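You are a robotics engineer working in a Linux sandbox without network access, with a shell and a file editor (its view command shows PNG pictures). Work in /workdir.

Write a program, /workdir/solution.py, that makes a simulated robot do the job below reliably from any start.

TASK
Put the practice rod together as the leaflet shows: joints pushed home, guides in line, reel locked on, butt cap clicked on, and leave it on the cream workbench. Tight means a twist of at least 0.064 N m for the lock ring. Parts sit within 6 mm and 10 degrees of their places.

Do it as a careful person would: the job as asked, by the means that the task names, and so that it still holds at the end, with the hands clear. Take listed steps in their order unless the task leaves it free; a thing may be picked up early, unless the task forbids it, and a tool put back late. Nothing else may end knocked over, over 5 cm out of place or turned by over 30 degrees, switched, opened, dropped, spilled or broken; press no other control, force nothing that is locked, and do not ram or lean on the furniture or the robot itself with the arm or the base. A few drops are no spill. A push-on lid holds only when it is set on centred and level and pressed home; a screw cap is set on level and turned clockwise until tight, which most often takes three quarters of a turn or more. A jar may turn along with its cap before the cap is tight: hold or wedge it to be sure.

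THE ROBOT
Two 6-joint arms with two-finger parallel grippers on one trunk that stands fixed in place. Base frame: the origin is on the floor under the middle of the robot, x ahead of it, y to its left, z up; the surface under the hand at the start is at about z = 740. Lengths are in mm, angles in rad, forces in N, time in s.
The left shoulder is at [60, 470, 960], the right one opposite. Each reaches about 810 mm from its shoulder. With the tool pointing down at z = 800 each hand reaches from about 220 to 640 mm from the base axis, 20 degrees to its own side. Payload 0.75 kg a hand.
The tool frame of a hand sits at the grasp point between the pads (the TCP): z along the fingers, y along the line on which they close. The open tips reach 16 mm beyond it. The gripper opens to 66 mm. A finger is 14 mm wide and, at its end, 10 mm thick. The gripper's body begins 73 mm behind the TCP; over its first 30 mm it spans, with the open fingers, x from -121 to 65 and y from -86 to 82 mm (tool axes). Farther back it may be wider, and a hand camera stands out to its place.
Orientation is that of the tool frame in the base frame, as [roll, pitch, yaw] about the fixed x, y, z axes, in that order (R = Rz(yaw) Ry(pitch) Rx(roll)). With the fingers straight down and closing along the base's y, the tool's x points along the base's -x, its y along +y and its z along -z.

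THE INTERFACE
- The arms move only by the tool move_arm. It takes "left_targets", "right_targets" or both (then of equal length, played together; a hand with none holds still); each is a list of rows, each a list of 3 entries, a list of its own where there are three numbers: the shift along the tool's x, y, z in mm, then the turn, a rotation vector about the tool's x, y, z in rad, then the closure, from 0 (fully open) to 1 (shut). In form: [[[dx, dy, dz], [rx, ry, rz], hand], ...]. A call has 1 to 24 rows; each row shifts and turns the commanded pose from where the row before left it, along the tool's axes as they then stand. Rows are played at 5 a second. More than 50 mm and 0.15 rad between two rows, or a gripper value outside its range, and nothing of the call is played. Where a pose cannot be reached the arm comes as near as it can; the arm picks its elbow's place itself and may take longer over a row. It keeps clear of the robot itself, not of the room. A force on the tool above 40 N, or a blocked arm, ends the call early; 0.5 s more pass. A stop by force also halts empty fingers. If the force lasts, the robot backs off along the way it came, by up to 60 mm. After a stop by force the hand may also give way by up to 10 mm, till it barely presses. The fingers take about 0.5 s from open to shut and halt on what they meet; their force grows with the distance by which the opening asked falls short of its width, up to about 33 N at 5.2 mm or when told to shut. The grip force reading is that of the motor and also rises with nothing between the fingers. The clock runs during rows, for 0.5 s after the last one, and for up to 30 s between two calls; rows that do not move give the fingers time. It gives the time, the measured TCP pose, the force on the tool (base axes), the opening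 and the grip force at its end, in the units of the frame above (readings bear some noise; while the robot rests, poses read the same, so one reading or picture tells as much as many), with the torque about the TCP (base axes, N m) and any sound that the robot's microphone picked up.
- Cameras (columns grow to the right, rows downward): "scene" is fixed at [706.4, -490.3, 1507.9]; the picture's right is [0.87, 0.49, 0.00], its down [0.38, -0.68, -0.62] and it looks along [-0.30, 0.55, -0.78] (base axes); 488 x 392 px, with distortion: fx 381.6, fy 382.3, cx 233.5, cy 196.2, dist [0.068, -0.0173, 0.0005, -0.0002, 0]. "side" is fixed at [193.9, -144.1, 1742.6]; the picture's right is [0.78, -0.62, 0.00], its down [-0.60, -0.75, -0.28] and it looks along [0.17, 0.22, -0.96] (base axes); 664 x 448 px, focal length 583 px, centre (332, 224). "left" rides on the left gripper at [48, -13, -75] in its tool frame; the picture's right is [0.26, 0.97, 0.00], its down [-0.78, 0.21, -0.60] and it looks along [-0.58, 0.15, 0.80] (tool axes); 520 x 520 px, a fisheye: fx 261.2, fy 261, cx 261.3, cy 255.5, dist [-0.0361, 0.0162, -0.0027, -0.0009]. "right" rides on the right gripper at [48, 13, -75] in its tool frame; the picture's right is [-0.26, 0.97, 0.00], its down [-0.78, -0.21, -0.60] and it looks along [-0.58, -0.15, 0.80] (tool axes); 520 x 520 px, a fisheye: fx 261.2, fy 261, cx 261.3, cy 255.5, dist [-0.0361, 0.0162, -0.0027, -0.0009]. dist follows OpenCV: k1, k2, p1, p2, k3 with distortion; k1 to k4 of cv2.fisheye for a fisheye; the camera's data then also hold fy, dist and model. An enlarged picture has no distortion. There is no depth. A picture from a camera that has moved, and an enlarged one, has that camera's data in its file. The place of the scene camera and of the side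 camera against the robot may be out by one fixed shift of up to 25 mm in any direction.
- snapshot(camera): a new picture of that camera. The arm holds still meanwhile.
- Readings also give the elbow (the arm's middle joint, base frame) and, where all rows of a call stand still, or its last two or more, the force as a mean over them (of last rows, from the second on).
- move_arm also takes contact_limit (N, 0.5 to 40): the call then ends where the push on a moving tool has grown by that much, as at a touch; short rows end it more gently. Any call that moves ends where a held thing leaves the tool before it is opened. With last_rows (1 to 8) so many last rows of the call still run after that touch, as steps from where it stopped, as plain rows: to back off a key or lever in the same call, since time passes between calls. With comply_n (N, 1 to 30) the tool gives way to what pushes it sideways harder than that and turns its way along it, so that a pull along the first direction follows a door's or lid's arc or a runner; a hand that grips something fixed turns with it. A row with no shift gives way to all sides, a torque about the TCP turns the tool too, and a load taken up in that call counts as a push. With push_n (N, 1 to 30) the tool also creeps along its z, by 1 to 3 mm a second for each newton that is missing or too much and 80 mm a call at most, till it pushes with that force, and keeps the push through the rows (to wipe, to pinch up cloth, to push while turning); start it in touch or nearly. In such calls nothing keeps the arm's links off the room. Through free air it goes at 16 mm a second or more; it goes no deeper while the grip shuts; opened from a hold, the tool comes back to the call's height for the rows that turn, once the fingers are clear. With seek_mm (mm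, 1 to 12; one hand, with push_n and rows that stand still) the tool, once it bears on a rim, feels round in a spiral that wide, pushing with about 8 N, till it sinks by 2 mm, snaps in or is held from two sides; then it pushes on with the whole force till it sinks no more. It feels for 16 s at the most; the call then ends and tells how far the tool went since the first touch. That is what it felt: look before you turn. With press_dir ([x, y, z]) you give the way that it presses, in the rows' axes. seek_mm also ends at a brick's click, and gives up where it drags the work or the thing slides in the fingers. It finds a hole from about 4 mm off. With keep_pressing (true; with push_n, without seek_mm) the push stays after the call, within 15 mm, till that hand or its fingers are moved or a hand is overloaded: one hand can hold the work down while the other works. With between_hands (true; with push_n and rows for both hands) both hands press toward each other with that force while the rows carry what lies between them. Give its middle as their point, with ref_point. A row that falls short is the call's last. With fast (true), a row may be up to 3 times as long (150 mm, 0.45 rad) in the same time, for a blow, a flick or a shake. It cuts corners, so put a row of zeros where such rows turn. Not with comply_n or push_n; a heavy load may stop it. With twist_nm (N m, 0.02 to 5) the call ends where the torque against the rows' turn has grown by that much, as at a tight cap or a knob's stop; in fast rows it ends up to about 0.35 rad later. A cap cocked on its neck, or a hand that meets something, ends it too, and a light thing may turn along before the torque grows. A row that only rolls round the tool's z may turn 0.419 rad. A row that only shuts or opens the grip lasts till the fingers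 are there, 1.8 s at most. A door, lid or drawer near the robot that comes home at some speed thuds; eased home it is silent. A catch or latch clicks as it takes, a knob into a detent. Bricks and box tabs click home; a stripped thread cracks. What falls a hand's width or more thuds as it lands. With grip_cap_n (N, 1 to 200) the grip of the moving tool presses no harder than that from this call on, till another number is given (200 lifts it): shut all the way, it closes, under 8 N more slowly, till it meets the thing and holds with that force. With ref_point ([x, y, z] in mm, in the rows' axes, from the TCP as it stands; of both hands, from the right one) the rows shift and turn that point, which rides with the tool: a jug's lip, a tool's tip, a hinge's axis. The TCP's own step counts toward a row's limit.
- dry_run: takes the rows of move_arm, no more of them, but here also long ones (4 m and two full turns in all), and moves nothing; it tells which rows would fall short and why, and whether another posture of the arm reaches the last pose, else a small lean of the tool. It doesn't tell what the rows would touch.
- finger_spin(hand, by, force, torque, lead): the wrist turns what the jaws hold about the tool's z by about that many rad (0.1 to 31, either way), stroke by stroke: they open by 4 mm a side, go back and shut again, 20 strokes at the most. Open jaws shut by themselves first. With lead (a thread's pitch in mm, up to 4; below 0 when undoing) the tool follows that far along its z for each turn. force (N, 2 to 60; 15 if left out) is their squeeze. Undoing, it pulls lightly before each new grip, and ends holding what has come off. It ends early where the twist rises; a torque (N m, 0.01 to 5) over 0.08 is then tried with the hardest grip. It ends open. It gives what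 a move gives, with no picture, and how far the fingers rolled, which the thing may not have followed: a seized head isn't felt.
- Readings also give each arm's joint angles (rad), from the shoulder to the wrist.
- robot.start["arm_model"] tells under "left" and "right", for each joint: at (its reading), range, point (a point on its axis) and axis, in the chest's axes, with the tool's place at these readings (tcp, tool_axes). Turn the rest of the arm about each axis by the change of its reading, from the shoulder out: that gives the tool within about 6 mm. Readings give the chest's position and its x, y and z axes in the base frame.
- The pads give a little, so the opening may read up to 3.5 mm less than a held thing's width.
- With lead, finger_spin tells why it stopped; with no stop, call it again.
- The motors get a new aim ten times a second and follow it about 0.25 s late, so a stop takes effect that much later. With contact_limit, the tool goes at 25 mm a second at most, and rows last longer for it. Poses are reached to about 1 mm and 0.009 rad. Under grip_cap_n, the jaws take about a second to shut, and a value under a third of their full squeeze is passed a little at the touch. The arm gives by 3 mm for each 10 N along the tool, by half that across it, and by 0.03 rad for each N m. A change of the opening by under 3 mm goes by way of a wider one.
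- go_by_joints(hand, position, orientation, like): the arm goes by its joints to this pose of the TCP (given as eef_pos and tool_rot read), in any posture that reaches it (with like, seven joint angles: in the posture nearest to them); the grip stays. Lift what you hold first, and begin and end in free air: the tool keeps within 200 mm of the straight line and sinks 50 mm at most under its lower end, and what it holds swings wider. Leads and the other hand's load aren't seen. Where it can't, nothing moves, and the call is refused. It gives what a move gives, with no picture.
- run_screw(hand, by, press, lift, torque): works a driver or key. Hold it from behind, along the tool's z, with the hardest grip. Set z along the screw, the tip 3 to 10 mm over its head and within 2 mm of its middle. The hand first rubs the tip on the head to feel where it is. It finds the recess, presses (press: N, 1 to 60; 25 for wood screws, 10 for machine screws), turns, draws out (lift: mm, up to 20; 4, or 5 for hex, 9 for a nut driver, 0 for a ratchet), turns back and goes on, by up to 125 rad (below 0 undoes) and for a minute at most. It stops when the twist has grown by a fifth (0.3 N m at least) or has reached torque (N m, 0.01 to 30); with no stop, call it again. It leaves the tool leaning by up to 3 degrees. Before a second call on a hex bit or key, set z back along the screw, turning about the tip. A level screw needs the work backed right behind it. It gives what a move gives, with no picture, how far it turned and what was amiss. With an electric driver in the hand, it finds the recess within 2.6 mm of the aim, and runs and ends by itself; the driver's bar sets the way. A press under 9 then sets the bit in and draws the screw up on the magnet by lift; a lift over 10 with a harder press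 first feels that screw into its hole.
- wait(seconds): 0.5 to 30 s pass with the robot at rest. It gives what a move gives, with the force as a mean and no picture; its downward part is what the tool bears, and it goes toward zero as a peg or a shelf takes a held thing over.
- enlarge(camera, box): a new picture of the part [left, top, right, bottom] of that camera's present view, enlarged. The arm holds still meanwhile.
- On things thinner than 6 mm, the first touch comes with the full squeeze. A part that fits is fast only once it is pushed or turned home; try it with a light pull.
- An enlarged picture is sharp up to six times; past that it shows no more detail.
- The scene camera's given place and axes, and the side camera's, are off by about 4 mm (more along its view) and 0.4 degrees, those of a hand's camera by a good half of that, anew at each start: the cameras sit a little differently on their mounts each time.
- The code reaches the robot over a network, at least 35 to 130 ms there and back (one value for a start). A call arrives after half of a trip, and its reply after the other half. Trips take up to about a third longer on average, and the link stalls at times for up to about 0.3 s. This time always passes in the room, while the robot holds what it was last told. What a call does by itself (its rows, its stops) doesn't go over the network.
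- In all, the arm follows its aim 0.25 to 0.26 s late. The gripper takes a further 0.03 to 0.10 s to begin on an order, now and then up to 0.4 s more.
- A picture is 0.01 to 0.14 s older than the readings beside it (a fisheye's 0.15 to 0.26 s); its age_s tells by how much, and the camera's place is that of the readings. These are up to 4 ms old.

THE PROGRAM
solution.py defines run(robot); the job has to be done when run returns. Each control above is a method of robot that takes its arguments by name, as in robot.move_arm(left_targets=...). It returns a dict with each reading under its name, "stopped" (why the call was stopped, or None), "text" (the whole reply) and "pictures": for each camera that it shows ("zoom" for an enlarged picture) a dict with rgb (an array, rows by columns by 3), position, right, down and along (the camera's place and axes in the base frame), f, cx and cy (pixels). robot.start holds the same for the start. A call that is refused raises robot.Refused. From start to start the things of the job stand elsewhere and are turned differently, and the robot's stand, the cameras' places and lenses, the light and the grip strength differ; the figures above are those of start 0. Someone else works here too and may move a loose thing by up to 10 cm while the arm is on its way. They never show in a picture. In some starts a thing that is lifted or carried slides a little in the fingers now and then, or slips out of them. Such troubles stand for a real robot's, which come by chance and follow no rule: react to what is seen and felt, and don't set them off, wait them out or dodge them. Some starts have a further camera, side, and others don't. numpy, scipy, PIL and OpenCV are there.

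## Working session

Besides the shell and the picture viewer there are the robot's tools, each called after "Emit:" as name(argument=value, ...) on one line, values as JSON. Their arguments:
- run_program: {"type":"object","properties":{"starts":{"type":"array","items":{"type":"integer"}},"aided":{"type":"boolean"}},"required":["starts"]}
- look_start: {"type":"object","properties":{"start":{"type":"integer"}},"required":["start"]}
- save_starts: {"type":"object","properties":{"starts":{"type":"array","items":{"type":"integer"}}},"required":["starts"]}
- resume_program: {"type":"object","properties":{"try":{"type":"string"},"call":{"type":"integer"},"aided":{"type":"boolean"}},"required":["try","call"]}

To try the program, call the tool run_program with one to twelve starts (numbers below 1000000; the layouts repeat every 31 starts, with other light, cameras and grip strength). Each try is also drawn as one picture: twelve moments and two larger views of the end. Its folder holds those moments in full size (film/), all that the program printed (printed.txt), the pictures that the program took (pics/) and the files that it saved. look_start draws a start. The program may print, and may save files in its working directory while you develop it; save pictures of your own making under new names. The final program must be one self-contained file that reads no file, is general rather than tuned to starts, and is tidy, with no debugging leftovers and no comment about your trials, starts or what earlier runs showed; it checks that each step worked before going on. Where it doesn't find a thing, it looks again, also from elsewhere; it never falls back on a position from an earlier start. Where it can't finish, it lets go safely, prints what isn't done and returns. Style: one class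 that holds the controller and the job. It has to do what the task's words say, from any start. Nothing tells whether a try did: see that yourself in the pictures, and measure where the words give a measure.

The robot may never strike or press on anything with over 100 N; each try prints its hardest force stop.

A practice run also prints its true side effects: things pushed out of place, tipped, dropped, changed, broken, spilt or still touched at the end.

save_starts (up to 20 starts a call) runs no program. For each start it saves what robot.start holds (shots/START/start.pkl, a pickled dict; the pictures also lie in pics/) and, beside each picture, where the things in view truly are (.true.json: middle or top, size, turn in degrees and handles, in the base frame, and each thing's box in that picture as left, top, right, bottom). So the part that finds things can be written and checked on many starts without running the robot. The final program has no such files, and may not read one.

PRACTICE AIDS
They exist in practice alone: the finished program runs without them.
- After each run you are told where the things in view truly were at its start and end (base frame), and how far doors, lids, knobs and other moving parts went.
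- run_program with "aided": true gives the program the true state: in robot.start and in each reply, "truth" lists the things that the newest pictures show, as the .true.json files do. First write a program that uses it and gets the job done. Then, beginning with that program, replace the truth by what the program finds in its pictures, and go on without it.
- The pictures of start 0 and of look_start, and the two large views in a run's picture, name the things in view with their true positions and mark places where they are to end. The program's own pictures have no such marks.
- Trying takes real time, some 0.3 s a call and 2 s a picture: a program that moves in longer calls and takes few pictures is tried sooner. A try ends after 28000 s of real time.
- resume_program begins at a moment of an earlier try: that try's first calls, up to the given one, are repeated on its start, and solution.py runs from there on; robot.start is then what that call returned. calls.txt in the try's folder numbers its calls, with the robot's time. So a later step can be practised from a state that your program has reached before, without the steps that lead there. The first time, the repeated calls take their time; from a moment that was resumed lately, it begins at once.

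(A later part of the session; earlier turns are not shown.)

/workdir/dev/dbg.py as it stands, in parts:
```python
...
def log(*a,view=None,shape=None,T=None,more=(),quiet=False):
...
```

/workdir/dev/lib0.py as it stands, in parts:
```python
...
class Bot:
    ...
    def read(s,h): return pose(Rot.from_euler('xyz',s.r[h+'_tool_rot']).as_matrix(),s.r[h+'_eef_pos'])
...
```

```bash
cd /workdir && cat src/g_job.py
```

```text
    # ------------------------------------------------------------ holding

    def carried(self, hand):
        return self.tool(hand) @ self.held[hand].H

    def grip_frame(self, hand):
        """The axes about which a held part can slide and swing between the pads."""
        T = self.tool(hand)
        x = (self.carried(hand) if self.held[hand].name in ORDER else T)[:3, 0]
        return pose(axes_xz(x, T[:3, 2]), at(T, PAD))

    def play_in_grip(self, hand):
        """By how much a held part usually shifts and turns along the axes of the grip."""
        return np.array((1, 0.4, 1.5, 0.1, 2, 0.5) if self.held[hand].name in ORDER else (1, 0.4, 1, 0.7, 1.5, 0.7))

    def holds(self, hand):
        """Sees how a part lies in the fingers now, and tells whether it does. Empty fingers are noted as such."""
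        part = self.held[hand]
        if self.width[hand] < 0.8:
            self.held[hand], self.search_near = None, self.tool(hand)[:2, 3]
            return False
        part.H = centred(part.name, part.H)
        view, shape = self.look(hand), self.shape(part.name)
        found = fit(view, shape, self.carried(hand), self.grip_frame(hand), (2, 0.8, 2, 2, 2, 0.7), self.screens(),
                    widths=(1, 2.2, 4, 8), enough=0.75)
        H = inv(self.tool(hand)) @ found.T
        off = at(H, CORE.get(part.name, grip_place(H) * X)) - PAD
        log('hold', hand, part.name, found.merit, found.colour, int(found.count), 'at', at(inv(H), PAD), 'off', off, 'dir', H[:3, 0], 'g', grip_roll(H) / DEG, 'w', self.width[hand], view=view, shape=shape, T=found.T)
        if found.merit < 0.5 or abs(off[1]) > 8 or norm(off) > 18 or self.width[hand] < 0.6 * part.width - 1:
            return False
        part.H = H
        return True

    def check_hold(self, hand):
        name = self.held[hand].name
        if not self.holds(hand):
            raise Setback(f'the {name} part has slipped in the {hand} hand')

    def take(self, hand, name, T):
        """Shuts the fingers on a part that stands at T."""
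        H = inv(self.tool(hand)) @ T
        log('   before closing', at(inv(H), PAD), 'g', grip_roll(H) / DEG)
        self.grip(hand, 0, 4)
        if self.width[hand] < 0.8:
            raise Setback(f'the {hand} hand missed the {name} part')
        self.held[hand] = Bag(name=name, H=centred(name, H), width=self.width[hand])

    def withdraw(self):
        """Takes the working hand back by the way out that was noted; if it holds nothing, it opens first."""
        (hand, *shifts), self.way_out = self.way_out, None
        if not self.held[hand] and self.closure[hand] == 1:
            self.grip(hand, min(66, self.width[hand] + 26))
        for d in shifts:
            self.nudge(hand, d, step=6 if self.held[hand] else 12)

    def let_go(self, hand):
        """Leaves what a hand holds on the bench."""
        self.held[hand], self.way_out = None, (hand, 75 * Z)
        self.withdraw()

    def part_with(self, hand):
        """While both hands hold the rod, takes the strain out of the arms and lets one hand go."""
        self.held[hand], self.way_out = None, (hand, -55 * self.tool(hand)[:3, 2])
        self.relax(*HANDS)
        self.withdraw()

    def clutter(self, name):
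        """Balls that cover what lies on the bench, but for one part."""
        return np.vstack([at4(T, BULK[other]) for other, T in self.place.items() if other != name])

    def best_grip(self, hand, name, T, carrying=False):
        """The best way for a hand to pick a part up at T, with its cost; for carrying it far, a leaning one."""
        back, clutter, best = max(self.room.back, T[0, 3] + 50), self.clutter(name), Bag(cost=np.inf)
        for cost, grip in grips(name, name in self.strays):
            G = grip(T)
            if all(posture(hand, shift(0, 0, up) @ G, 0.06) is not None for up in (0, 90)):
                B = at4(G, hand_balls(hand, OPENING[name]))
                cost += 5 * max(0, (B[:, 3] - leaflet_clearance(B, back)).max()) - 100 * carrying * norm(G[:2, 2])
                if name in self.strays or name in FITTINGS:
                    cost += 3 * max(0, -apart(B, clutter))
                best = Bag(cost=cost, grip=grip) if cost < best.cost else best
        return best

    def pick(self, hand, name):
        """Lifts a part off the bench."""
        T = self.place[name]
        best = self.best_grip(hand, name, T, name in FITTINGS and hand != PICKER[name])
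        if best.cost == np.inf:
            del self.place[name]
            raise Setback(f'the {name} part is out of reach')
        grip = best.grip
        core = CORE.get(name, grip_place(inv(grip(T)) @ T) * X)
        turns = np.array({'reel': (1, 12, 1), 'ring': (0.01, 1, 1), 'cap': (0.01, 1, 1)}.get(name, (4, 1.5, 1.5)))
        log('PICK', hand, name, T[:3, 3], 'cost', float(best.cost), 'z', grip(T)[:3, 2])
        self.closure[hand] = 0.0
        self.travel(hand, self.reach(hand, shift(0, 0, 72) @ grip(T), 1))
        T = self.see(hand, name, T, (5, 5, 5, *turns), T @ shift(core))
        self.closure[hand], self.way_out = 1 - OPENING[name] / 66, (hand, 65 * Z)
        self.move({hand: shift(0, 0, 34 if name == 'reel' else 22) @ grip(T)}, step=10)
        for attempt in range(3):
            T = self.place[name] = self.see(hand, name, T, (2, 2, 2, *turns / 2.5), T @ shift(core))
            off = (grip(T) - self.tool(hand))[:3, 3]
            log('   off', off)
            if abs(off[:2] @ self.tool(hand)[:2, 1]) < (1 if name == 'reel' else 3):
                break
            self.nudge(hand, 0.8 * off * [1, 1, 0], step=4)
        self.move({hand: shift(0, 0, off[2]) @ self.planned(hand) if name == 'reel' else grip(T)}, step=6)
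        self.search_near = at(self.place.pop(name), core)[:2]
        self.take(hand, name, T)
        self.way_out = None
        self.nudge(hand, 25 * Z, step=8, rest=0)
        self.nudge(hand, 65 * Z)
        if not self.holds(hand):
            if self.held[hand]:
                self.nudge(hand, -84 * Z, step=10)
                self.let_go(hand)
            raise Setback(f'the {name} part has slipped in the {hand} hand')

    def free_place(self, hand):
        """A pose on the bench for what a hand holds: clear of all else, and where it is easily picked up again."""
        part, room = self.held[hand], self.room
        load, clutter = at4(inv(part.H), self.load(hand)), self.clutter(part.name)
        length, middle = np.ptp(load[:, 0]), (load[:, 0].max() + load[:, 0].min()) / 2
        if part.name in ORDER:
            roll, height = grip_roll(part.H), 13 + 3 * ('reel' in self.fitted)
            roll += np.clip(np.copysign(np.pi / 2, roll) - roll, -0.5, 0.5)
            lie = pose(turn(1, -0.012 * (length > BUTT)) @ axes_xz(X, -Z) @ turn(0, -roll), (-middle, 0, height))
        else:
            lie = shift(0, 0, lying(part.name)[0]) @ lying(part.name)[1][0]
        sway, places = min(np.pi, (450 / max(length, 1)) ** 2), []
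        low, high = (room.edge + 30, room.right + length / 2, -sway), (600, room.left - length / 2, sway)
        for x, y, yaw in self.dice.uniform(low, high, (2500, 3)):
            T = pose(turn(2, yaw - np.pi / 2), (x, y, BENCH)) @ lie
            G = T @ inv(part.H)
            if all(posture(hand, shift(0, 0, up) @ G, 0.08) is not None for up in (0, 95)):
                B, body = at4(T, load), at4(G, hand_balls(hand, OPENING[part.name]))
                inside = np.min([B[:, 0] - room.edge, room.back - 30 - B[:, 0], room.left - B[:, 1], B[:, 1] - room.right] - B[:, 3])
                free = min(45, inside + 12, apart(B, clutter), 30 + apart(body, clutter), 30 + room_clearance(body[8:], room))
                places.append(Bag(T=T, cost=-3 * free + self.dice.random()))
        if not places:
            raise Setback(f'there is no place to put the {part.name} part')
        places = sorted(places, key=lambda place: place.cost)[:120]
        for place in places if self.next_part() else ():
            place.cost += min(200, self.best_grip(PICKER[part.name], part.name, place.T).cost)
        log('free place', *[(round(p.cost), p.T[:3, 3].round(), p.T[:2, 0]) for p in sorted(places, key=lambda place: place.cost)[:1]], len(places))
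        return min(places, key=lambda place: place.cost).T

    def put_down(self, hand):
        """Lays what a hand holds on a free place of the bench, and sees that it lies there."""
        part, T = self.held[hand], self.free_place(hand)
        above = shift(0, 0, 95) @ spin(0.04 * np.cross(Z, T[:3, 0]) * (part.name in self.rod), T[:3, 3]) @ T
        self.make_way(OTHER[hand], at4(T @ inv(part.H), self.load(hand)))
        if len(self.rod) > 3 and part.name in self.rod:
            self.park(OTHER[hand], STOW)
        self.travel(hand, self.reach(hand, above @ inv(part.H), 1))
        self.way_out = hand, 60 * Z
        for up in (32, -3):
            if not self.holds(hand) and not self.held[hand]:
                raise Setback(f'the {part.name} part has slipped out of the {hand} hand')
            self.move({hand: shift(0, 0, up) @ T @ inv(part.H)}, step=6, swing=0.02)
        state(self, 'down', [hand])
        self.holds(hand)
        T, self.search_near = self.tool(hand) @ part.H, self.tool(hand)[:2, 3]
        self.strays.add(part.name)
        self.let_go(hand)
        spread = (4, 4, 4, 10, 1.5, 1.5) if part.name in ORDER else (3, 3, 3, 1.5, 1.5, 1.5)
        self.place[part.name] = self.see(hand, part.name, T, spread, T @ shift(CORE.get(part.name, 100 * X)))
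        self.laid_down = not self.next_part()

    def hand_over(self, giver, wanted):
        """The other hand takes the upright rod, as near to a wanted grip as the giver's hand allows."""
        taker, part, name = OTHER[giver], self.held[giver], wanted.name
        onward = shift(PITCH * (ORDER.index(name) - ORDER.index(part.name)), 0, 0)
        taken = grip_place(part.H @ onward)
        if abs(wanted.s - taken) < 40:
            return self.put_down(giver)
        s = taken + np.copysign(max(55, abs(wanted.s - taken)), wanted.s - taken)
        roll = aside(wanted.roll, grip_roll(part.H), 105 * DEG * (abs(s - taken) < 140))
        log('OVER', taker, name, float(s), roll / DEG)

        def grip_at(T, u):
            return grasp(T, s, T[:3, :3] @ turn(0, roll + wanted.play * u) @ Z, wanted.side, (10 + 5 * wanted.side) * DEG)

        def scene(u):
            G, H = grip_at(np.eye(4), u), inv(part.H @ onward)
            close = apart(*[at4(T, hand_balls(h, 20))[8:] for h, T in ((giver, H), (taker, G))])
            return {giver: [H, H @ shift(0, 0, -60), H], taker: [G @ shift(0, 0, -45), G]}, u * u + (max(0, 15 - close) / 3) ** 2

        staged = self.stage(scene, (s + taken) / 2, -Z)
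        self.travel(giver, staged[giver])
        self.check_hold(giver)
        self.closure[taker] = 1 - (50 if name == 'butt' else 40) / 66
        T, u = self.carried(giver) @ onward, staged['u']
        self.travel(taker, self.reach(taker, grip_at(T, u) @ shift(0, 0, -45), np.sign(staged[taker][4])), False)
        T = self.see(taker, name, T, (4, 4, 4, 3, 2, 2), T @ shift(s, 0, 0))
        self.way_out = taker, -45 * self.tool(taker)[:3, 2]
        self.move({taker: grip_at(T, u) @ shift(0, 0, -16)}, step=8)
        T = self.see(taker, name, T, (2, 2, 2, 2, 1, 1), T @ shift(s, 0, 0))
        self.move({taker: grip_at(T, u)}, step=5)
        self.take(taker, name, T)
        self.part_with(giver)
        self.check_hold(taker)

    # ------------------------------------------------------------ joining

    def relate(self, holder, points, doubt, eyes=HANDS):
        """Sees two held parts together, and learns by what skew the worker's pose differs from its reading."""
        worker = OTHER[holder]
        skew = {holder: np.eye(4), worker: self.skew}
        shape = {h: self.shape(self.held[h].name, 0, ['ring']) for h in HANDS}
        place = {h: skew[h] @ self.carried(h) for h in HANDS}
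        frame = {h: skew[h] @ self.grip_frame(h) for h in HANDS}
        points = np.vstack([at(place[holder], points[0]), at(place[worker], points[1])])
        views = {h: self.look(h, at(inv(skew[h]), points)) for h in eyes}
        for h in eyes:
            views[h].T = skew[h] @ views[h].T
        around = [(skew[h] @ self.tool(h), fingers(self.width[h])) for h in HANDS]
        around += [(place[holder] @ SEATED, SHAPES['reel'])] * ('reel' in self.fitted)
        screens = {h: around + [(place[OTHER[h]], shape[OTHER[h]])] for h in HANDS}
        slide = {h: nudger(frame[h], np.multiply(self.play_in_grip(h), h in eyes)) for h in HANDS}
        T = {**place, **{h: fit(views[h], shape[h], place[h], frame[h], 0.7 * self.play_in_grip(h), screens[h], 1.2, (1, 3)).T
                         for h in eyes}}

        def sighting(eye, h):
            def poses(z):
                z = np.pad(z, ((0, 0), (0, 18 - z.shape[1])))
                M = slide[h](z[:, 6:12] if h == holder else z[:, 12:]) @ T[h]
                return M if h == eye else arm(z[:, :6]) @ M if h == worker else inv(arm(z[:, :6])) @ M

            return views[eye], shape[h], poses, screens[h]

        own, other, tried = [sighting(h, h) for h in eyes], [sighting(h, OTHER[h]) for h in eyes], []
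        for wider in (0, 1, 3, 6):
            arm = nudger(shift(points.mean(0)), np.array([1, 1, 1, 0.4, 0.4, 0.4]) * doubt * max(1, wider))
            z, found = polish(own + other, np.r_[hunt(other, 1.2) if wider else np.zeros(6), np.zeros(12)], 1.2)
            met = [f.edges * (f.count > 8) for f in found]
            tried.append(Bag(merit=np.mean(met) - 0.004 * wider, least=min(met), found=found, skew=arm(z[None, :6])[0]))
            if wider and best_fit(tried).least > 0.75:
                break
        best = best_fit(tried)
        log('relate', np.array([f.edges for f in best.found]), [int(f.count) for f in best.found], np.array([t.merit for t in tried]))
        for i, h in enumerate(eyes): log(view=views[h], shape=shape[h], T=best.found[i].T, more=[(shape[OTHER[h]], best.found[i + len(eyes)].T)])
        if best.least < 0.4 or best.merit < 0.62:
            raise Setback('the two parts are not seen together')
        self.skew = best.skew @ self.skew
        for h, f in zip(eyes, best.found):
            self.held[h].H = inv(skew[h] @ self.tool(h)) @ f.T
            views[h].T = best.skew @ views[h].T if h == worker else views[h].T
        return views

    def relation(self, holder):
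        """The pose of the worker's part in the frame of the holder's."""
        return inv(self.carried(holder)) @ self.skew @ self.carried(OTHER[holder])

    def sight_joint(self, holder, doubt=1):
        """Sees how spigot and ferrule stand to each other, with the roll taken from the dots."""
        worker = OTHER[holder]
        views = self.relate(holder, ([168 * X], [34 * X]), doubt)
        for h, s, T, slide in ((holder, 173.4, self.carried(holder), 2), (worker, 29.8, self.skew @ self.carried(worker), 6)):
            part = self.held[h]
            dots = (find_dot(views[eye], part.name, T, s, slide) for eye in (holder, worker))
            dot = next((dot for dot in dots if dot is not None), None)
            if dot is not None:
                part.H, part.dotted = part.H @ pose(turn(0, dot[1])), True
                if abs(dot[1]) > 20 * DEG:
                    raise Setback(f'the {part.name} part has rolled in the {h} hand')
                if h == worker and T[:3, 0] @ (T[:3, 3] - at(self.carried(holder), 190 * X)) < 0:
                    self.skew = shift(dot[0] * T[:3, 0]) @ self.skew
        M = self.relation(holder)
        log('   joint', M[:3, 3] - LENGTH * X, rotvec(M[:3, :3]) / DEG)
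        return M

    def aimed(self, holder, goal, share=1.0):
        """The worker's pose that takes its part, by a share of the way, to `goal` in the frame of the holder's part."""
        A, M = inv(self.skew) @ self.carried(holder), self.relation(holder)
        return A @ between(M, goal, share) @ inv(M) @ inv(A) @ self.planned(OTHER[holder])

    def onward(self, holder, d):
        """The worker's planned pose, shifted by d in the axes of the holder's part."""
        return shift((inv(self.skew) @ self.carried(holder))[:3, :3] @ d) @ self.planned(OTHER[holder])

    def line_up(self, holder, goal, run_up, sight, doubt, tip=0):
        """Brings the worker's part to `goal`, till `sight()` finds it there within `doubt` (mm and degrees).

        Friction makes a joint's place depend on its way there, so each joint always comes from the side
        from which it comes on the stroke that follows: from `run_up`.
        """
        worker, sides = OTHER[holder], None
        for attempt in range(10):
            G = self.aimed(holder, goal, 0.75 if attempt else 1)
            q = self.reach(worker, G)
            back = self.reach(worker, self.onward(holder, run_up) @ inv(self.planned(worker)) @ G) - q
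            sides = np.sign(back) if sides is None else sides
            self.move({worker: q + sides * np.maximum(abs(back), 0.012)}, step=8, rest=0)
            self.move({worker: q}, step=5)
            error = gap(goal @ shift(tip, 0, 0), sight() @ shift(tip, 0, 0)) * [1, 1, 1, 1 / DEG, 1 / DEG, 1 / DEG]
            if norm(error / doubt) < 1 + 0.08 * attempt:
                return
        raise Setback(f'the {self.held[worker].name} part does not come into line')

    def approach(self, holder, staged, waiting, near, *way_out):
        """Takes the holder to its stage, and the worker by way of a waiting pose till its part is at `near`.

        The poses and the shifts of the way out are in the frame of the holder's part.
        """
        worker = OTHER[holder]
        self.travel(holder, staged[holder])
        self.check_hold(holder)
        self.travel(worker, self.reach(worker, self.carried(holder) @ waiting, np.sign(staged[worker][4])), False)
        if self.held[worker]:
            self.check_hold(worker)
        self.skew, self.way_out = np.eye(4), (worker, *[self.carried(holder)[:3, :3] @ d for d in way_out])
        self.move({worker: self.carried(holder) @ near @ inv(self.held[worker].H if self.held[worker] else GRIP)}, step=8)

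    def join(self, holder):
        """Pushes the spigot of the worker's part home in the ferrule of the holder's, dots in line."""
        worker = OTHER[holder]
        a, b = self.held[holder], self.held[worker]
        poses = {holder: [inv(a.H), inv(a.H) @ shift(0, 0, -70), shift(6, 0, 0) @ inv(a.H)],
                 worker: [shift(LENGTH + 45, 0, 0) @ inv(b.H), shift(PITCH - 12, 0, 0) @ inv(b.H)]}
        self.approach(holder, self.stage(lambda u: (poses, u * u), LENGTH, -Z), poses[worker][0], shift(LENGTH + 11, 0, 0), 45 * X)
        a.dotted = b.dotted = False
        self.sight_joint(holder, 4)

        def in_line(s):
            return pose(turn(0, -0.6 * self.twist), s * X)

        for attempt in range(4):
            self.line_up(holder, in_line(LENGTH + 4.5), 13 * X, lambda: self.sight_joint(holder), (4, 1.3, 1.3, 4, 3, 3))
            if not (a.dotted and b.dotted):
                raise Setback(f'the dots of the {a.name} and {b.name} parts are not both seen')
            before = self.plan[worker]
            self.move({worker: self.onward(holder, (LENGTH - 7 - self.relation(holder)[0, 3]) * X)}, step=3)
            M = self.sight_joint(holder)
            if norm(M[1:3, 3]) < 1.5 and M[0, 3] < LENGTH - 2.5:
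                break
            log('MISSED')
            self.move({worker: before}, step=5)
            self.sight_joint(holder, 1.5)
        else:
            raise Setback(f'the {b.name} spigot does not find its ferrule')
        for depth in (14, 15.5, 17, 17.5):
            self.move({worker: self.aimed(holder, in_line(LENGTH - depth), 0.9)}, step=3)
            if abs(gap(self.sight_joint(holder), in_line(0))[3]) < 2.2 * DEG:
                break
        for extra in (7, 11, 15):
            home = self.onward(holder, (PITCH - extra - self.relation(holder)[0, 3]) * X)
            self.move({worker: home, holder: shift(0.4 * extra * self.carried(holder)[:3, 0]) @ self.planned(holder)}, step=4)
            state(self, 'pushed')
            self.relax(holder, worker)
            M = self.sight_joint(holder, 1.5)
            roll = rotvec(M[:3, :3])[0]
            if max(abs(roll), abs(self.twist + roll)) > 7 * DEG:
                raise Setback(f'the dots of the {a.name} and {b.name} parts are out of line')
            if M[0, 3] < PITCH + 1.2:
                self.rod.append(b.name)
                self.twist += roll
                return self.part_with(holder)
        raise Setback(f'the {b.name} spigot does not go home')
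```

```bash
cd /workdir && grep -nE "DONE|PICK|OVER|free place|down|SETBACK|TROUBLE" runs/040_start35/log.txt | cut -c1-200 | head -40; awk '$1>425 && $1<470' runs/040_start35/log.txt | cut -c1-220 | tail -40
```

```text
35:  90.1  DONE yellow 37
56: 102.4  PICK left red [408.45 403.92 764.  ] cost 0.00 z [ 0.  0. -1.]
65: 115.8  OVER right red 155.00 197.00
74: 139.8  PICK left yellow [341.1 413.3 764. ] cost 0.00 z [ 0.05  0.37 -0.93]
115: 194.9  DONE yellow 119
116: 194.9  OVER right yellow 155.00 156.00
125: 211.2  PICK left green [448.19 196.44 764.  ] cost 0.00 z [-0.05 -0.34 -0.94]
170: 268.0  DONE green 177
171: 268.0  OVER right green 155.00 134.00
180: 284.8  PICK left blue [374.77 408.61 764.  ] cost 0.00 z [ 0.05  0.34 -0.94]
221: 339.4  DONE blue 230
222: 339.4  OVER right blue 155.00 200.00
232: 361.5  PICK left white [414.51 201.14 764.  ] cost 0.00 z [-0.05 -0.34 -0.94]
276: 421.6  DONE white 288
277: 421.6  OVER right blue 60.00 197.00
288: 438.2  OVER left white 155.00 190.00
295: 460.2  SETBACK 1 the white part is not where it was see < hand_over < step < attempt
297: 460.2  OVER left white 155.00 190.00
304: 466.0  SETBACK 2 the white part is not where it was see < hand_over < step < attempt
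306: 466.0  OVER left white 155.00 -170.00
312: 471.7  SETBACK 3 the white part is not where it was see < hand_over < step < attempt
314: 471.7  OVER left white 155.00 -170.00
320: 477.0  SETBACK 4 the white part is not where it was see < hand_over < step < attempt
322: 477.0  OVER left white 155.00 190.00
328: 484.1  SETBACK 5 the white part is not where it was see < hand_over < step < attempt
330: 484.1  OVER left white 155.00 -170.00
336: 489.1  SETBACK 6 the white part is not where it was see < hand_over < step < attempt
338: 489.1  OVER left white 155.00 -170.00
345: 499.1  SETBACK 7 the white part is not where it was see < hand_over < step < attempt
347: 499.1  OVER left white 155.00 190.00
353: 506.4  SETBACK 8 the white part is not where it was see < hand_over < step < attempt
355: 506.4  OVER left white 155.00 190.00
361: 512.6  SETBACK 9 the white part is not where it was see < hand_over < step < attempt
363: 512.6  OVER left white 155.00 -170.00
370: 521.2  SETBACK 10 the white part is not where it was see < hand_over < step < attempt
372: 521.2  OVER left white 155.00 -170.00
379: 529.6  SETBACK 11 the white part is not where it was see < hand_over < step < attempt
381: 529.6  OVER left white 155.00 -170.00
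387: 536.5  SETBACK 12 the white part is not where it was see < hand_over < step < attempt
389: 536.5  OVER left white 155.00 -170.00
 425.5 [123] hold left white 0.92 0.62 109 at [59.67  1.49  1.36] off [-0.47  1.32  1.45] dir [-0.95  0.02 -0.32] g 92.04 w 5.90
 425.5  travel right 2 [52. 83. 29. 79.]
 427.2 [124] see right blue 0.98 0.38 285 [-0.93  2.88  1.58 -2.09 -2.54 -1.38]
 429.5 [125] see right blue 0.93 0.38 282 [ 0.74 -1.89 -0.66 -0.78 -0.26 -0.67]
 431.3     before closing [59.89 -1.17  2.37] g -164.96
 436.4  SOUND thud, thud ['heard: thud, thud']
 438.2 [126] hold right blue 0.99 0.42 99 at [59.69 -1.6   2.54] off [-0.76 -0.91  2.76] dir [0.96 0.01 0.27] g -165.30 w 4.60
 438.2  OVER left white 155.00 190.00
 438.2  stage 4.16 [-0.    0.11  0.48 -0.32 -0.92 -0.2   0.03] [-1.35  0.85  1.3   1.31  1.47 -1.95] [ 1.19  0.3   1.34 -1.26  0.99  1.65]
 438.2  travel left 2 [ 34.  59. 119.  59.]
 440.8  travel right 3 [117.  58.  58.  42.]
 449.3 [127] hold right blue 1.03 0.36 104 at [59.14 -1.97  3.64] off [-1.35 -1.09  3.76] dir [0.94 0.   0.34] g -166.76 w 4.60
 449.3  travel left 4 [59. 59. 29. 46.]
 460.2 [128] see left white 0.38 0.17 259 [-6.52  1.26  2.67 -0.59  0.51  0.23]
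 460.2  SETBACK 1 the white part is not where it was see < hand_over < step < attempt
 460.2 [129] hold right blue 1.02 0.38 105 at [59.21 -1.64  3.19] off [-1.23 -1.    3.22] dir [0.93 0.   0.36] g -168.98 w 4.60
 460.2  OVER left white 155.00 190.00
 460.2  stage 2.17 [-0.3   0.13  0.8   0.4  -0.47 -0.18 -0.02] [-1.36  0.85  1.34  1.44  1.47 -2.11] [ 1.28  0.31  1.29 -1.28  1.1   1.54]
 460.2  travel left 2 [32. 46. 58. 42.]
 463.2  travel right 2 [60. 42. 44. 58.]
 464.4 [130] hold right blue 1.01 0.40 106 at [59.35 -1.43  3.29] off [-1.22 -1.    3.22] dir [0.93 0.   0.36] g -172.61 w 4.60
 464.4  travel left 2 [41. 42. 29. 52.]
 466.0 [131] see left white 0.40 0.25 262 [ 0.36  3.41 18.46  3.11 -6.17 -8.16]
 466.0  SETBACK 2 the white part is not where it was see < hand_over < step < attempt
 466.0 [132] hold right blue 1.01 0.39 106 at [59.45 -1.31  3.39] off [-1.24 -1.    3.27] dir [0.94 0.   0.35] g -174.87 w 4.60
 466.0  OVER left white 155.00 -170.00
 466.0  stage 2.16 [ 0.01 -1.49  1.04 -0.06 -0.03  0.04  0.56] [-1.33  0.77  1.34  1.62  0.94 -2.05] [ 1.18  0.25  1.25 -1.18  1.4   1.43]
 466.0  travel right 2 [25. 58. 81. 60.]
 469.6 [133] hold right blue 1.03 0.41 105 at [59.23 -1.25  3.73] off [-1.38 -1.04  3.53] dir [ 0.93 -0.    0.36] g -176.88 w 4.60
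 469.6  travel left 2 [80. 52. 29. 82.]
```

```bash
cd /workdir && cat dev/dbg.py | head -80; cat dev/d.py; cat dev/mk.sh; cat dev/sub.py
```

```text
import pickle, os
np.set_printoptions(precision=2,suppress=True,linewidth=200)
S6=np.array([1,1,1,1/DEG,1/DEG,1/DEG]); _N=[0]; ME=[None]
def _draw(view,shape,T,screens=(),step=2.,im=None,col=(255,0,255)):
    if im is None: im=view.rgb.astype(np.uint8).copy()
    e,k=marks(view,shape,T,screens,step)
    for u in project(view,at(T,e[:,:3])): cv2.circle(im,tuple(int(round(x*16)) for x in u),12,col,-1,cv2.LINE_AA,4)
    return im
def dump(n,o): pickle.dump(o,open(n+'.pkl','wb'))
def log(*a,view=None,shape=None,T=None,more=(),quiet=False):
    t=''
    if view is not None:
        im=view.rgb.astype(np.uint8).copy()
        for sh,TT in ([(shape,T)] if shape is not None else [])+list(more): im=_draw(view,sh,TT,ME[0].screens() if ME[0] else (),im=im)
        _N[0]+=1; t='[%d]'%_N[0]; cv2.imwrite('d%03d.jpg'%_N[0],im[...,::-1],[1,92])
        pickle.dump(dict(rgb=view.rgb.astype(np.uint8),T=view.T,model=view.model,dist=view.dist,f=view.f,c=view.c,fitT=T,more=[m[1] for m in more],tag=a[:3],
                         tools={h:ME[0].tool(h) for h in HANDS},width=dict(ME[0].width)),open('d%03d.pkl'%_N[0],'wb'))
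    if not a: return
    with open('log.txt','a') as f: print('%6.1f'%ME[0].reply['clock'],t,*[('%.2f'%x if isinstance(x,(float,np.floating)) else x) for x in a],file=f)
SLOT={'yellow':(-68,1,'R'),'blue':(-34,1,'D'),'red':(0,1,'L'),'white':(34,-1,'L'),'green':(68,-1,'R')}
def slot(n):
    v,d,g=SLOT[n]; x=X*d; left=np.cross(Z,-x); z={'L':left,'R':-left,'D':-Z}[g]
    return pose(axes_xz(x,z),[-100*d,v,0])
def restT(t): return pose(rot(Z*np.radians(t['yaw'])),[*t['centre'][:2],764])
def TR(r): return {t['name']:t for t in r['truth']}
def state(b,tag,hs=HANDS):
    r=b.reply
    for h in hs: log(tag,h,'p',b.tool(h)[:3,3],'lag',(b.aim[h]-b.joints[h])*1e3,'F',r[h+'_force'],'w',r[h+'_width'],r[h+'_grasp_force'],r['stopped'] or '',r.get('sound',''))
def overview(b,cam='side',P=(380,0,900),half=110):
    v=make_view(b.lens[cam]); u=project(v,np.array(P,float)); H,W=v.rgb.shape[:2]; hh=half*H/W
    u=np.clip(u,[half,hh],[W-half,H-hh])
    p=b.robot.enlarge(camera=cam,box=[float(x) for x in(u[0]-half,u[1]-hh,u[0]+half,u[1]+hh)])['pictures']['zoom']; log('overview',view=make_view(p))
import base64, zlib
class Count:
    def __init__(s,r,n=0): s.r=r; s.n=n; s.start=r.start; s.Refused=r.Refused
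    def __getattr__(s,k):
        f=getattr(s.r,k)
        def g(**kw):
            s.n+=1; o=f(**kw)
            with open('texts.txt','a') as t: print(s.n,k,{a:b for a,b in kw.items() if 'targets' not in a},'\n'.join(l for l in o['text'].split('\n') if not l.startswith(('left_','right_','chest','truth')))[:400].replace('\n',' | '),file=t)
            return o
        return g
def ckpt(b,name,**extra):
    d={k:v for k,v in b.__dict__.items() if k not in('robot','reply','lens')}
    d['reply0']={k:v for k,v in b.reply.items() if k not in('pictures','truth')}
    d['lens']={c:{**p,'rgb':np.zeros_like(p['rgb'])} for c,p in b.lens.items()}
    open(f'ck_{name}_{b.robot.n}.b64','w').write(base64.b64encode(zlib.compress(pickle.dumps((d,extra,b.robot.n)))).decode()); log('CKPT',name,b.robot.n)
def begin(robot):
    if CK:
        d,extra,n=pickle.loads(zlib.decompress(base64.b64decode(CK)))
        b=RodBuilder.__new__(RodBuilder); b.__dict__.update(d); b.__dict__.setdefault('fitted',{}); b.robot=Count(robot,n); b.room.edge=b.t0['cream workbench']['top'][0]-340 if hasattr(b,'t0') and not hasattr(b.room,'edge') else b.room.edge; b.reply=b.__dict__.get('reply0',{'clock':0}); ('left_width' in robot.start) and b.note(robot.start); ME[0]=b; b.__dict__.setdefault('plan',{h:b.angles(h) for h in HANDS}); return b,Bag(**extra)
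    b=RodBuilder(Count(robot)); ME[0]=b; return b,None
_W={}
def watch(b):
    r=b.reply
    for h in HANDS:
        if b.held[h] and b.closure[h]==1:
            w,f=r[h+'_width'],r[h+'_grasp_force']
            if f<14: log('TROUBLE',h,b.held[h].name,'w',w,'f',f)
    if 'heard' in r['text']: log('SOUND',r.get('heard'),[l for l in r['text'].split('\n') if 'heard' in l])
def trace(e):
    import traceback
    return ' < '.join(f'{f.name}' for f in traceback.extract_tb(e.__traceback__)[::-1][:5]) if isinstance(e,Setback) else traceback.format_exc()
def run(robot):
    import traceback
    b=RodBuilder(Count(robot)); ME[0]=b
    try: main(b) if 'main' in globals() else b.build()
    except Exception as e:
        log('CRASH',traceback.format_exc()); print('CRASH',repr(e)[:100])
        if 'Fake' in type(robot).__name__: raise
import sys,glob,cv2,numpy as np
from common import sheet
runs=sorted(glob.glob('/workdir/runs/*')); r=runs[int(sys.argv[1])] if sys.argv[1][0]=='-' else glob.glob('/workdir/runs/'+sys.argv[1]+'*')[0]
cols=int(sys.argv[2]); sc=float(sys.argv[3]); idx=[]; ims=[]
for a in sys.argv[4:]:
    if '-' in a: x,y=a.split('-'); idx+=range(int(x),int(y)+1)
    else: idx.append(int(a))
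for i in idx:
    im=cv2.imread(f"{r}/d{i:03d}.jpg") if glob.glob(f"{r}/d{i:03d}.jpg") else None
    if im is None: continue
    im=cv2.resize(im[...,::-1],None,fx=sc,fy=sc,interpolation=cv2.INTER_AREA if sc<1 else cv2.INTER_CUBIC); cv2.putText(im,str(i),(5,20),0,.7,(0,255,255),2); ims.append(im)
sheet(ims,cols,'/workdir/v/s1.png')
#!/bin/bash
cd /workdir; cat src/[a-m]_*.py dev/dbg.py > solution.py
[ -n "$1" ] && cat $(for f in ${1//,/ }; do echo dev/$f; done) >> solution.py; python3 -c "import ast;ast.parse(open('/workdir/solution.py').read())"
def sub(f,a,b,n=1):
    f='/workdir/'+f; s=open(f).read()
    if a not in s: print('NOT FOUND',f,a[:70]); return
    open(f,'w').write(s.replace(a,b,n))
def cut(f,a,b,new):
    """replace from the start of a up to the start of b (b=None: end)"""
    f='/workdir/'+f; s=open(f).read()
    try: i=s.index(a); j=len(s) if b is None else s.index(b,i+1)
    except ValueError: print('NOT FOUND',f,a[:50],'..',b and b[:50]); open('/tmp/lost.txt','a').write(new); return
    open(f,'w').write(s[:i]+new+s[j:])
```

```bash
cd /workdir && sed -n '228,292p' runs/040_start35/log.txt | cut -c1-200; cd dev; python3 d.py 040_start35 4 0.75 117-128
```

```text
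 351.5 [101] see right blue 0.93 0.21 243 [ 4.29  1.83  0.69 -1.02  0.68 -0.55]
 353.7 [102] see right blue 0.95 0.20 243 [-0.18 -0.54 -0.87  0.47 -0.6   0.11]
 355.7     before closing [154.7   -1.92  -1.79] g -161.43
 361.5 [103] hold right blue 1.05 0.43 55 at [154.46  -0.49   0.2 ] off [-0.09 -0.4   0.34] dir [0.97 0.   0.26] g -161.21 w 6.70
 361.5  PICK left white [414.51 201.14 764.  ] cost 0.00 z [-0.05 -0.34 -0.94]
 361.5  travel left 3 [ 37.  74. 220.  44.]
 375.6 [104] see left white 1.00 0.77 184 [ 0.43  0.85 -1.6   1.09 -2.18 -0.43]
 375.6     band white 0.98
 377.9 [105] see left white 0.89 0.78 206 [ 0.41 -0.36  0.91 -0.41 -0.23 -0.01]
 377.9     band white 0.99
 377.9     off [  0.78   0.86 -20.05]
 379.8     before closing [58.44 -2.24 -3.08] g 92.86
 384.4 [106] hold left white 1.12 0.82 58 at [57.89  0.65  0.85] off [-0.22  0.81  0.66] dir [-0.95  0.01 -0.31] g 93.47 w 5.90
 384.4  stage 6.02 [-1.91  0.31  1.92 -0.74  0.63 -1.21  0.66] [-0.74  0.92  1.4  -1.94  1.94 -0.92] [ 0.74  0.5   1.04 -1.87 -1.42  1.84]
 384.4  travel right 2 [189.  59. 261.  56.]
 392.5 [107] hold right blue 1.11 0.60 57 at [154.66  -0.03  -0.44] off [ 0.11 -0.17 -0.39] dir [0.96 0.   0.27] g -161.25 w 6.70
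 392.5  travel left 3 [263.  61.  27.  47.]
 398.6 [108] hold left white 1.08 0.73 59 at [58.55  3.12  1.23] off [-0.96  1.05  3.04] dir [-0.95  0.01 -0.3 ] g 93.35 w 5.90
 400.6  relate [0.92 0.99 0.97 0.85] [92, 86, 102, 101] [0.68 0.93]
 400.6     dot 1.06 1.00 -4.81 173.55
 400.6     dot 1.32 1.00 1.04 30.69
 400.6     joint [18.47  4.5   3.46] [5.46 1.07 2.81]
 403.8  relate [0.87 1.   0.96 0.77] [93, 88, 98, 108] [0.88 0.9 ]
 403.8     dot 1.07 1.00 -0.60 173.55
 403.8     dot 1.29 1.00 3.19 29.99
 403.8     joint [ 2.85  1.45 -0.76] [3.58 0.09 0.36]
 406.9  relate [0.87 0.99 0.96 0.76] [93, 86, 103, 108] [0.89 0.88]
 406.9     dot 1.07 1.00 0.50 173.64
 406.9     dot 1.30 1.00 0.48 29.48
 406.9     joint [ 4.93 -1.24  0.53] [ 0.06 -0.25 -0.1 ]
 409.2  relate [0.88 1.   0.97 0.87] [59, 84, 100, 78] [0.93 0.92]
 409.2     dot 1.13 1.00 1.35 173.50
 409.2     dot 1.26 1.00 -1.16 28.42
 409.2     joint [-5.77 -0.27 -0.03] [-2.75  0.05  0.18]
 411.4  relate [0.94 1.   0.96 0.89] [42, 86, 101, 54] [0.88 0.94]
 411.4     dot 1.08 1.00 0.49 173.46
 411.4     dot 1.23 1.00 -1.80 29.31
 411.4     joint [-18.85  -0.36  -0.  ] [-3.13 -0.92 -0.43]
 413.2  relate [0.95 1.   0.96 0.9 ] [42, 85, 100, 54] [0.95 0.95]
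 413.2     dot 1.14 1.00 0.02 173.48
 413.2     dot 1.25 1.00 -0.15 29.27
 413.2     joint [-18.12  -0.37  -0.04] [-0.8  -0.24 -0.01]
 415.6  pushed left p [ 310.02   14.7  1052.55] lag [  5.59 -46.29   4.22 -11.98   0.8   -4.66] F [4.1, -4.9, -10.2] w 5.90 22.60  
 415.6  pushed right p [ 324.82   22.52 1140.34] lag [  6.68 -23.93  10.71  -4.65  11.08  -0.14] F [13.8, 8.7, 5.2] w 6.70 22.80  
 416.6  relate [1.   1.   0.97 0.84] [23, 86, 95, 38] [0.89 0.95]
 416.6     dot 1.13 1.00 0.17 173.49
 416.6     dot 1.27 1.00 -0.29 29.27
 416.6     joint [-23.28  -0.4    0.34] [-1.01  0.5   0.51]
 421.6  DONE white 288
 421.6  OVER right blue 60.00 197.00
 421.6  stage 3.60 [-2.46 -0.75  1.91 -0.55 -0.61  1.94 -0.24] [-0.81  0.82  1.37 -1.85  1.67 -1.12] [ 0.49  0.22  1.46 -1.68 -1.64  1.48]
 421.6  travel right 2 [ 34. 109. 121.  83.]
 423.9  travel left 2 [122.  53.  59.  57.]
 425.5 [123] hold left white 0.92 0.62 109 at [59.67  1.49  1.36] off [-0.47  1.32  1.45] dir [-0.95  0.02 -0.32] g 92.04 w 5.90
 425.5  travel right 2 [52. 83. 29. 79.]
 427.2 [124] see right blue 0.98 0.38 285 [-0.93  2.88  1.58 -2.09 -2.54 -1.38]
 429.5 [125] see right blue 0.93 0.38 282 [ 0.74 -1.89 -0.66 -0.78 -0.26 -0.67]
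 431.3     before closing [59.89 -1.17  2.37] g -164.96
 436.4  SOUND thud, thud ['heard: thud, thud']
 438.2 [126] hold right blue 0.99 0.42 99 at [59.69 -1.6   2.54] off [-0.76 -0.91  2.76] dir [0.96 0.01 0.27] g -165.30 w 4.60
 438.2  OVER left white 155.00 190.00
 438.2  stage 4.16 [-0.    0.11  0.48 -0.32 -0.92 -0.2   0.03] [-1.35  0.85  1.3   1.31  1.47 -1.95] [ 1.19  0.3   1.34 -1.26  0.99  1.65]
 438.2  travel left 2 [ 34.  59. 119.  59.]
 440.8  travel right 3 [117.  58.  58.  42.]
 449.3 [127] hold right blue 1.03 0.36 104 at [59.14 -1.97  3.64] off [-1.35 -1.09  3.76] dir [0.94 0.   0.34] g -166.76 w 4.60
```

View /workdir/v/s1.png

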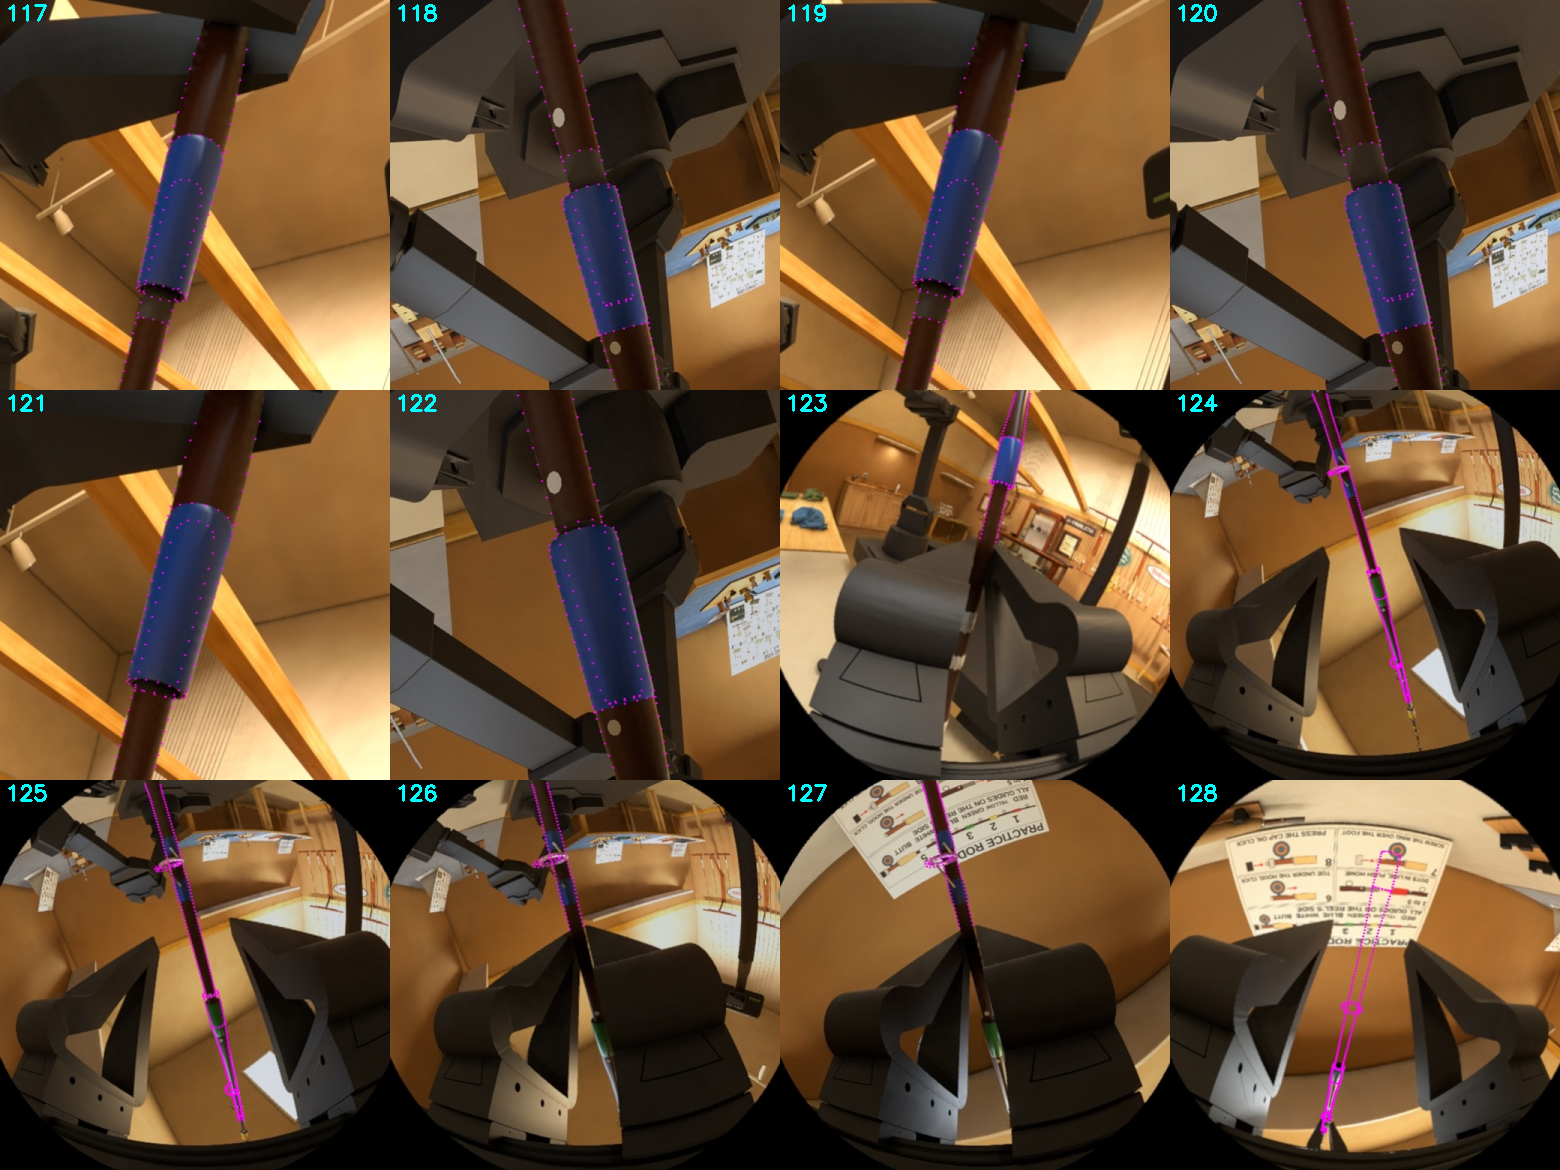

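```bash
cd /workdir && cat > /tmp/gap.py <<'E'
import glob,re
rows=[]
for f in sorted(glob.glob('runs/03[3-9]*/log.txt')+glob.glob('runs/04*/log.txt')):
    L=open(f).read().split('\n'); 
    for i,l in enumerate(L):
        if ' pushed left' in l:
            snd=any('SOUND' in x and 'snap' in x for x in L[max(0,i-3):i+4])
            j=next((x for x in L[i:i+12] if ' joint [' in x),None)
            if j: 
                g=float(re.findall(r'-?\d+\.?\d*',j.split('joint')[1])[0])+24
                rows.append((snd,g,f[5:16],l[:7]))
import numpy as np
a=np.array([r[1] for r in rows if r[0]]); print(len(a),np.percentile(a,[0,5,25,50,75,95,100]).round(2))
for r in rows:
    if not r[0]: print(r[2],r[3],round(r[1],2))
E
python3 /tmp/gap.py
```

```text
67 [-0.92 -0.84 -0.56 -0.51 -0.44 -0.33 -0.09]
037_start25  491.2  0.27
037_start8/  493.1  0.41
039_start4/  315.7  1.18
039_start5/  502.5  0.24
039_start8/  492.9  0.82
040_start34  507.7  2.51
040_start34  511.2  0.69
040_start35  415.6  0.72
```

```bash
cd /workdir && grep -nE "DONE|PICK|OVER|free place|SETBACK|TROUBLE|SOUND|MISSED|BLOCKED" runs/040_start37/log.txt | cut -c1-150
```

```text
35:  85.4  DONE yellow 38
45:  88.8  PICK left reel [529.71  52.26 761.47] cost -20.00 z [ 0.45 -0.22 -0.87]
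54: 109.9  free place (-73, array([491., -64., 757.]), array([-0.62, -0.79])) 120
61: 123.0  PICK left red [476.45 380.97 764.  ] cost 0.00 z [ 0.  0. -1.]
70: 138.0  OVER right red 155.00 197.00
79: 159.9  PICK left yellow [416.22 349.4  764.  ] cost 0.00 z [-0.17  0.33 -0.93]
90: 178.6  SETBACK 1 an arm fell short play < move < travel < approach < join
122: 207.0  SOUND snap ['heard: snap']
129: 212.8  DONE yellow 136
130: 212.8  OVER right yellow 155.00 156.00
140: 229.7  OVER left yellow 75.98 336.00
149: 250.7  OVER right yellow 155.00 156.00
158: 264.3  OVER left yellow 78.00 336.00
168: 279.1  OVER right yellow 155.00 156.00
177: 292.4  OVER left yellow 78.00 336.00
187: 306.7  OVER right yellow 155.00 156.00
197: 321.8  OVER left yellow 78.00 336.00
206: 335.6  OVER right yellow 155.00 156.00
216: 350.6  OVER left yellow 78.00 336.00
226: 365.4  OVER right yellow 155.00 156.00
235: 378.8  OVER left yellow 78.00 336.00
244: 392.1  OVER right yellow 155.00 156.00
253: 405.4  OVER left yellow 78.00 336.00
263: 420.3  OVER right yellow 155.00 156.00
272: 433.8  OVER left yellow 78.00 336.00
281: 447.5  OVER right yellow 155.00 156.00
291: 462.1  OVER left yellow 78.00 336.00
300: 475.6  OVER right yellow 155.00 156.00
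309: 489.0  OVER left yellow 78.00 336.00
319: 503.6  OVER right yellow 155.00 156.00
328: 517.0  PICK left green [629.53 235.4  764.  ] cost 0.00 z [ 0.16 -0.3  -0.94]
358: 560.5  SOUND snap ['heard: snap']
365: 566.4  DONE green 436
366: 566.4  OVER right green 155.00 134.00
376: 582.6  PICK left blue [446.33 365.19 764.  ] cost 0.00 z [-0.16  0.3  -0.94]
414: 635.6  SOUND snap ['heard: snap']
421: 641.5  DONE blue 493
422: 641.5  OVER right blue 155.00 200.00
431: 659.4  PICK left white [599.41 219.62 764.  ] cost 0.00 z [ 0.16 -0.3  -0.94]
469: 699.5  MISSED
486: 710.2  MISSED
507: 725.7  SOUND snap ['heard: snap']
514: 731.5  DONE white 581
515: 731.5  OVER right blue 60.00 197.00
524: 744.7  OVER left white 155.00 190.00
527: 751.8  SETBACK 1 an arm fell short play < move < travel < hand_over < step
529: 751.8  OVER left white 155.00 190.00
539: 778.8  PICK right butt [608.09 -49.96 762.5 ] cost 15.00 z [ 0.19  0.36 -0.91]
575: 834.8  MISSED
596: 849.8  MISSED
625: 872.9  SOUND snap ['heard: snap']
632: 879.4  DONE butt 700
633: 879.4  OVER left butt 135.00 315.00
643: 901.5  PICK right reel [494.35 -66.75 762.47] cost 0.60 z [ 0.  0. -1.]
676: 973.8  SOUND snap ['heard: snap']
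677: 977.9  DONE reel 768
678: 977.9  PICK right ring [342.8  -63.87 742.43] cost 0.00 z [ 0.  0. -1.]
699:1022.7  END MISSED
710:1036.1  END MISSED
800:1191.1  DONE ring 915
801:1191.1  PICK right cap [ 480.33 -279.59  737.38] cost 0.00 z [ 0.  0. -1.]
803:1198.1  SETBACK 1 an arm fell short play < move < travel < pick < step
805:1198.1  PICK right cap [ 480.33 -279.59  737.38] cost 0.00 z [ 0.  0. -1.]
827:1230.7  SOUND snap ['heard: snap']
828:1234.9  DONE cap 946
829:1234.9  OVER right butt 75.12 90.00
838:1263.4  free place (-115, array([ 426., -266.,  756.]), array([ 0.14, -0.99])) 120
```

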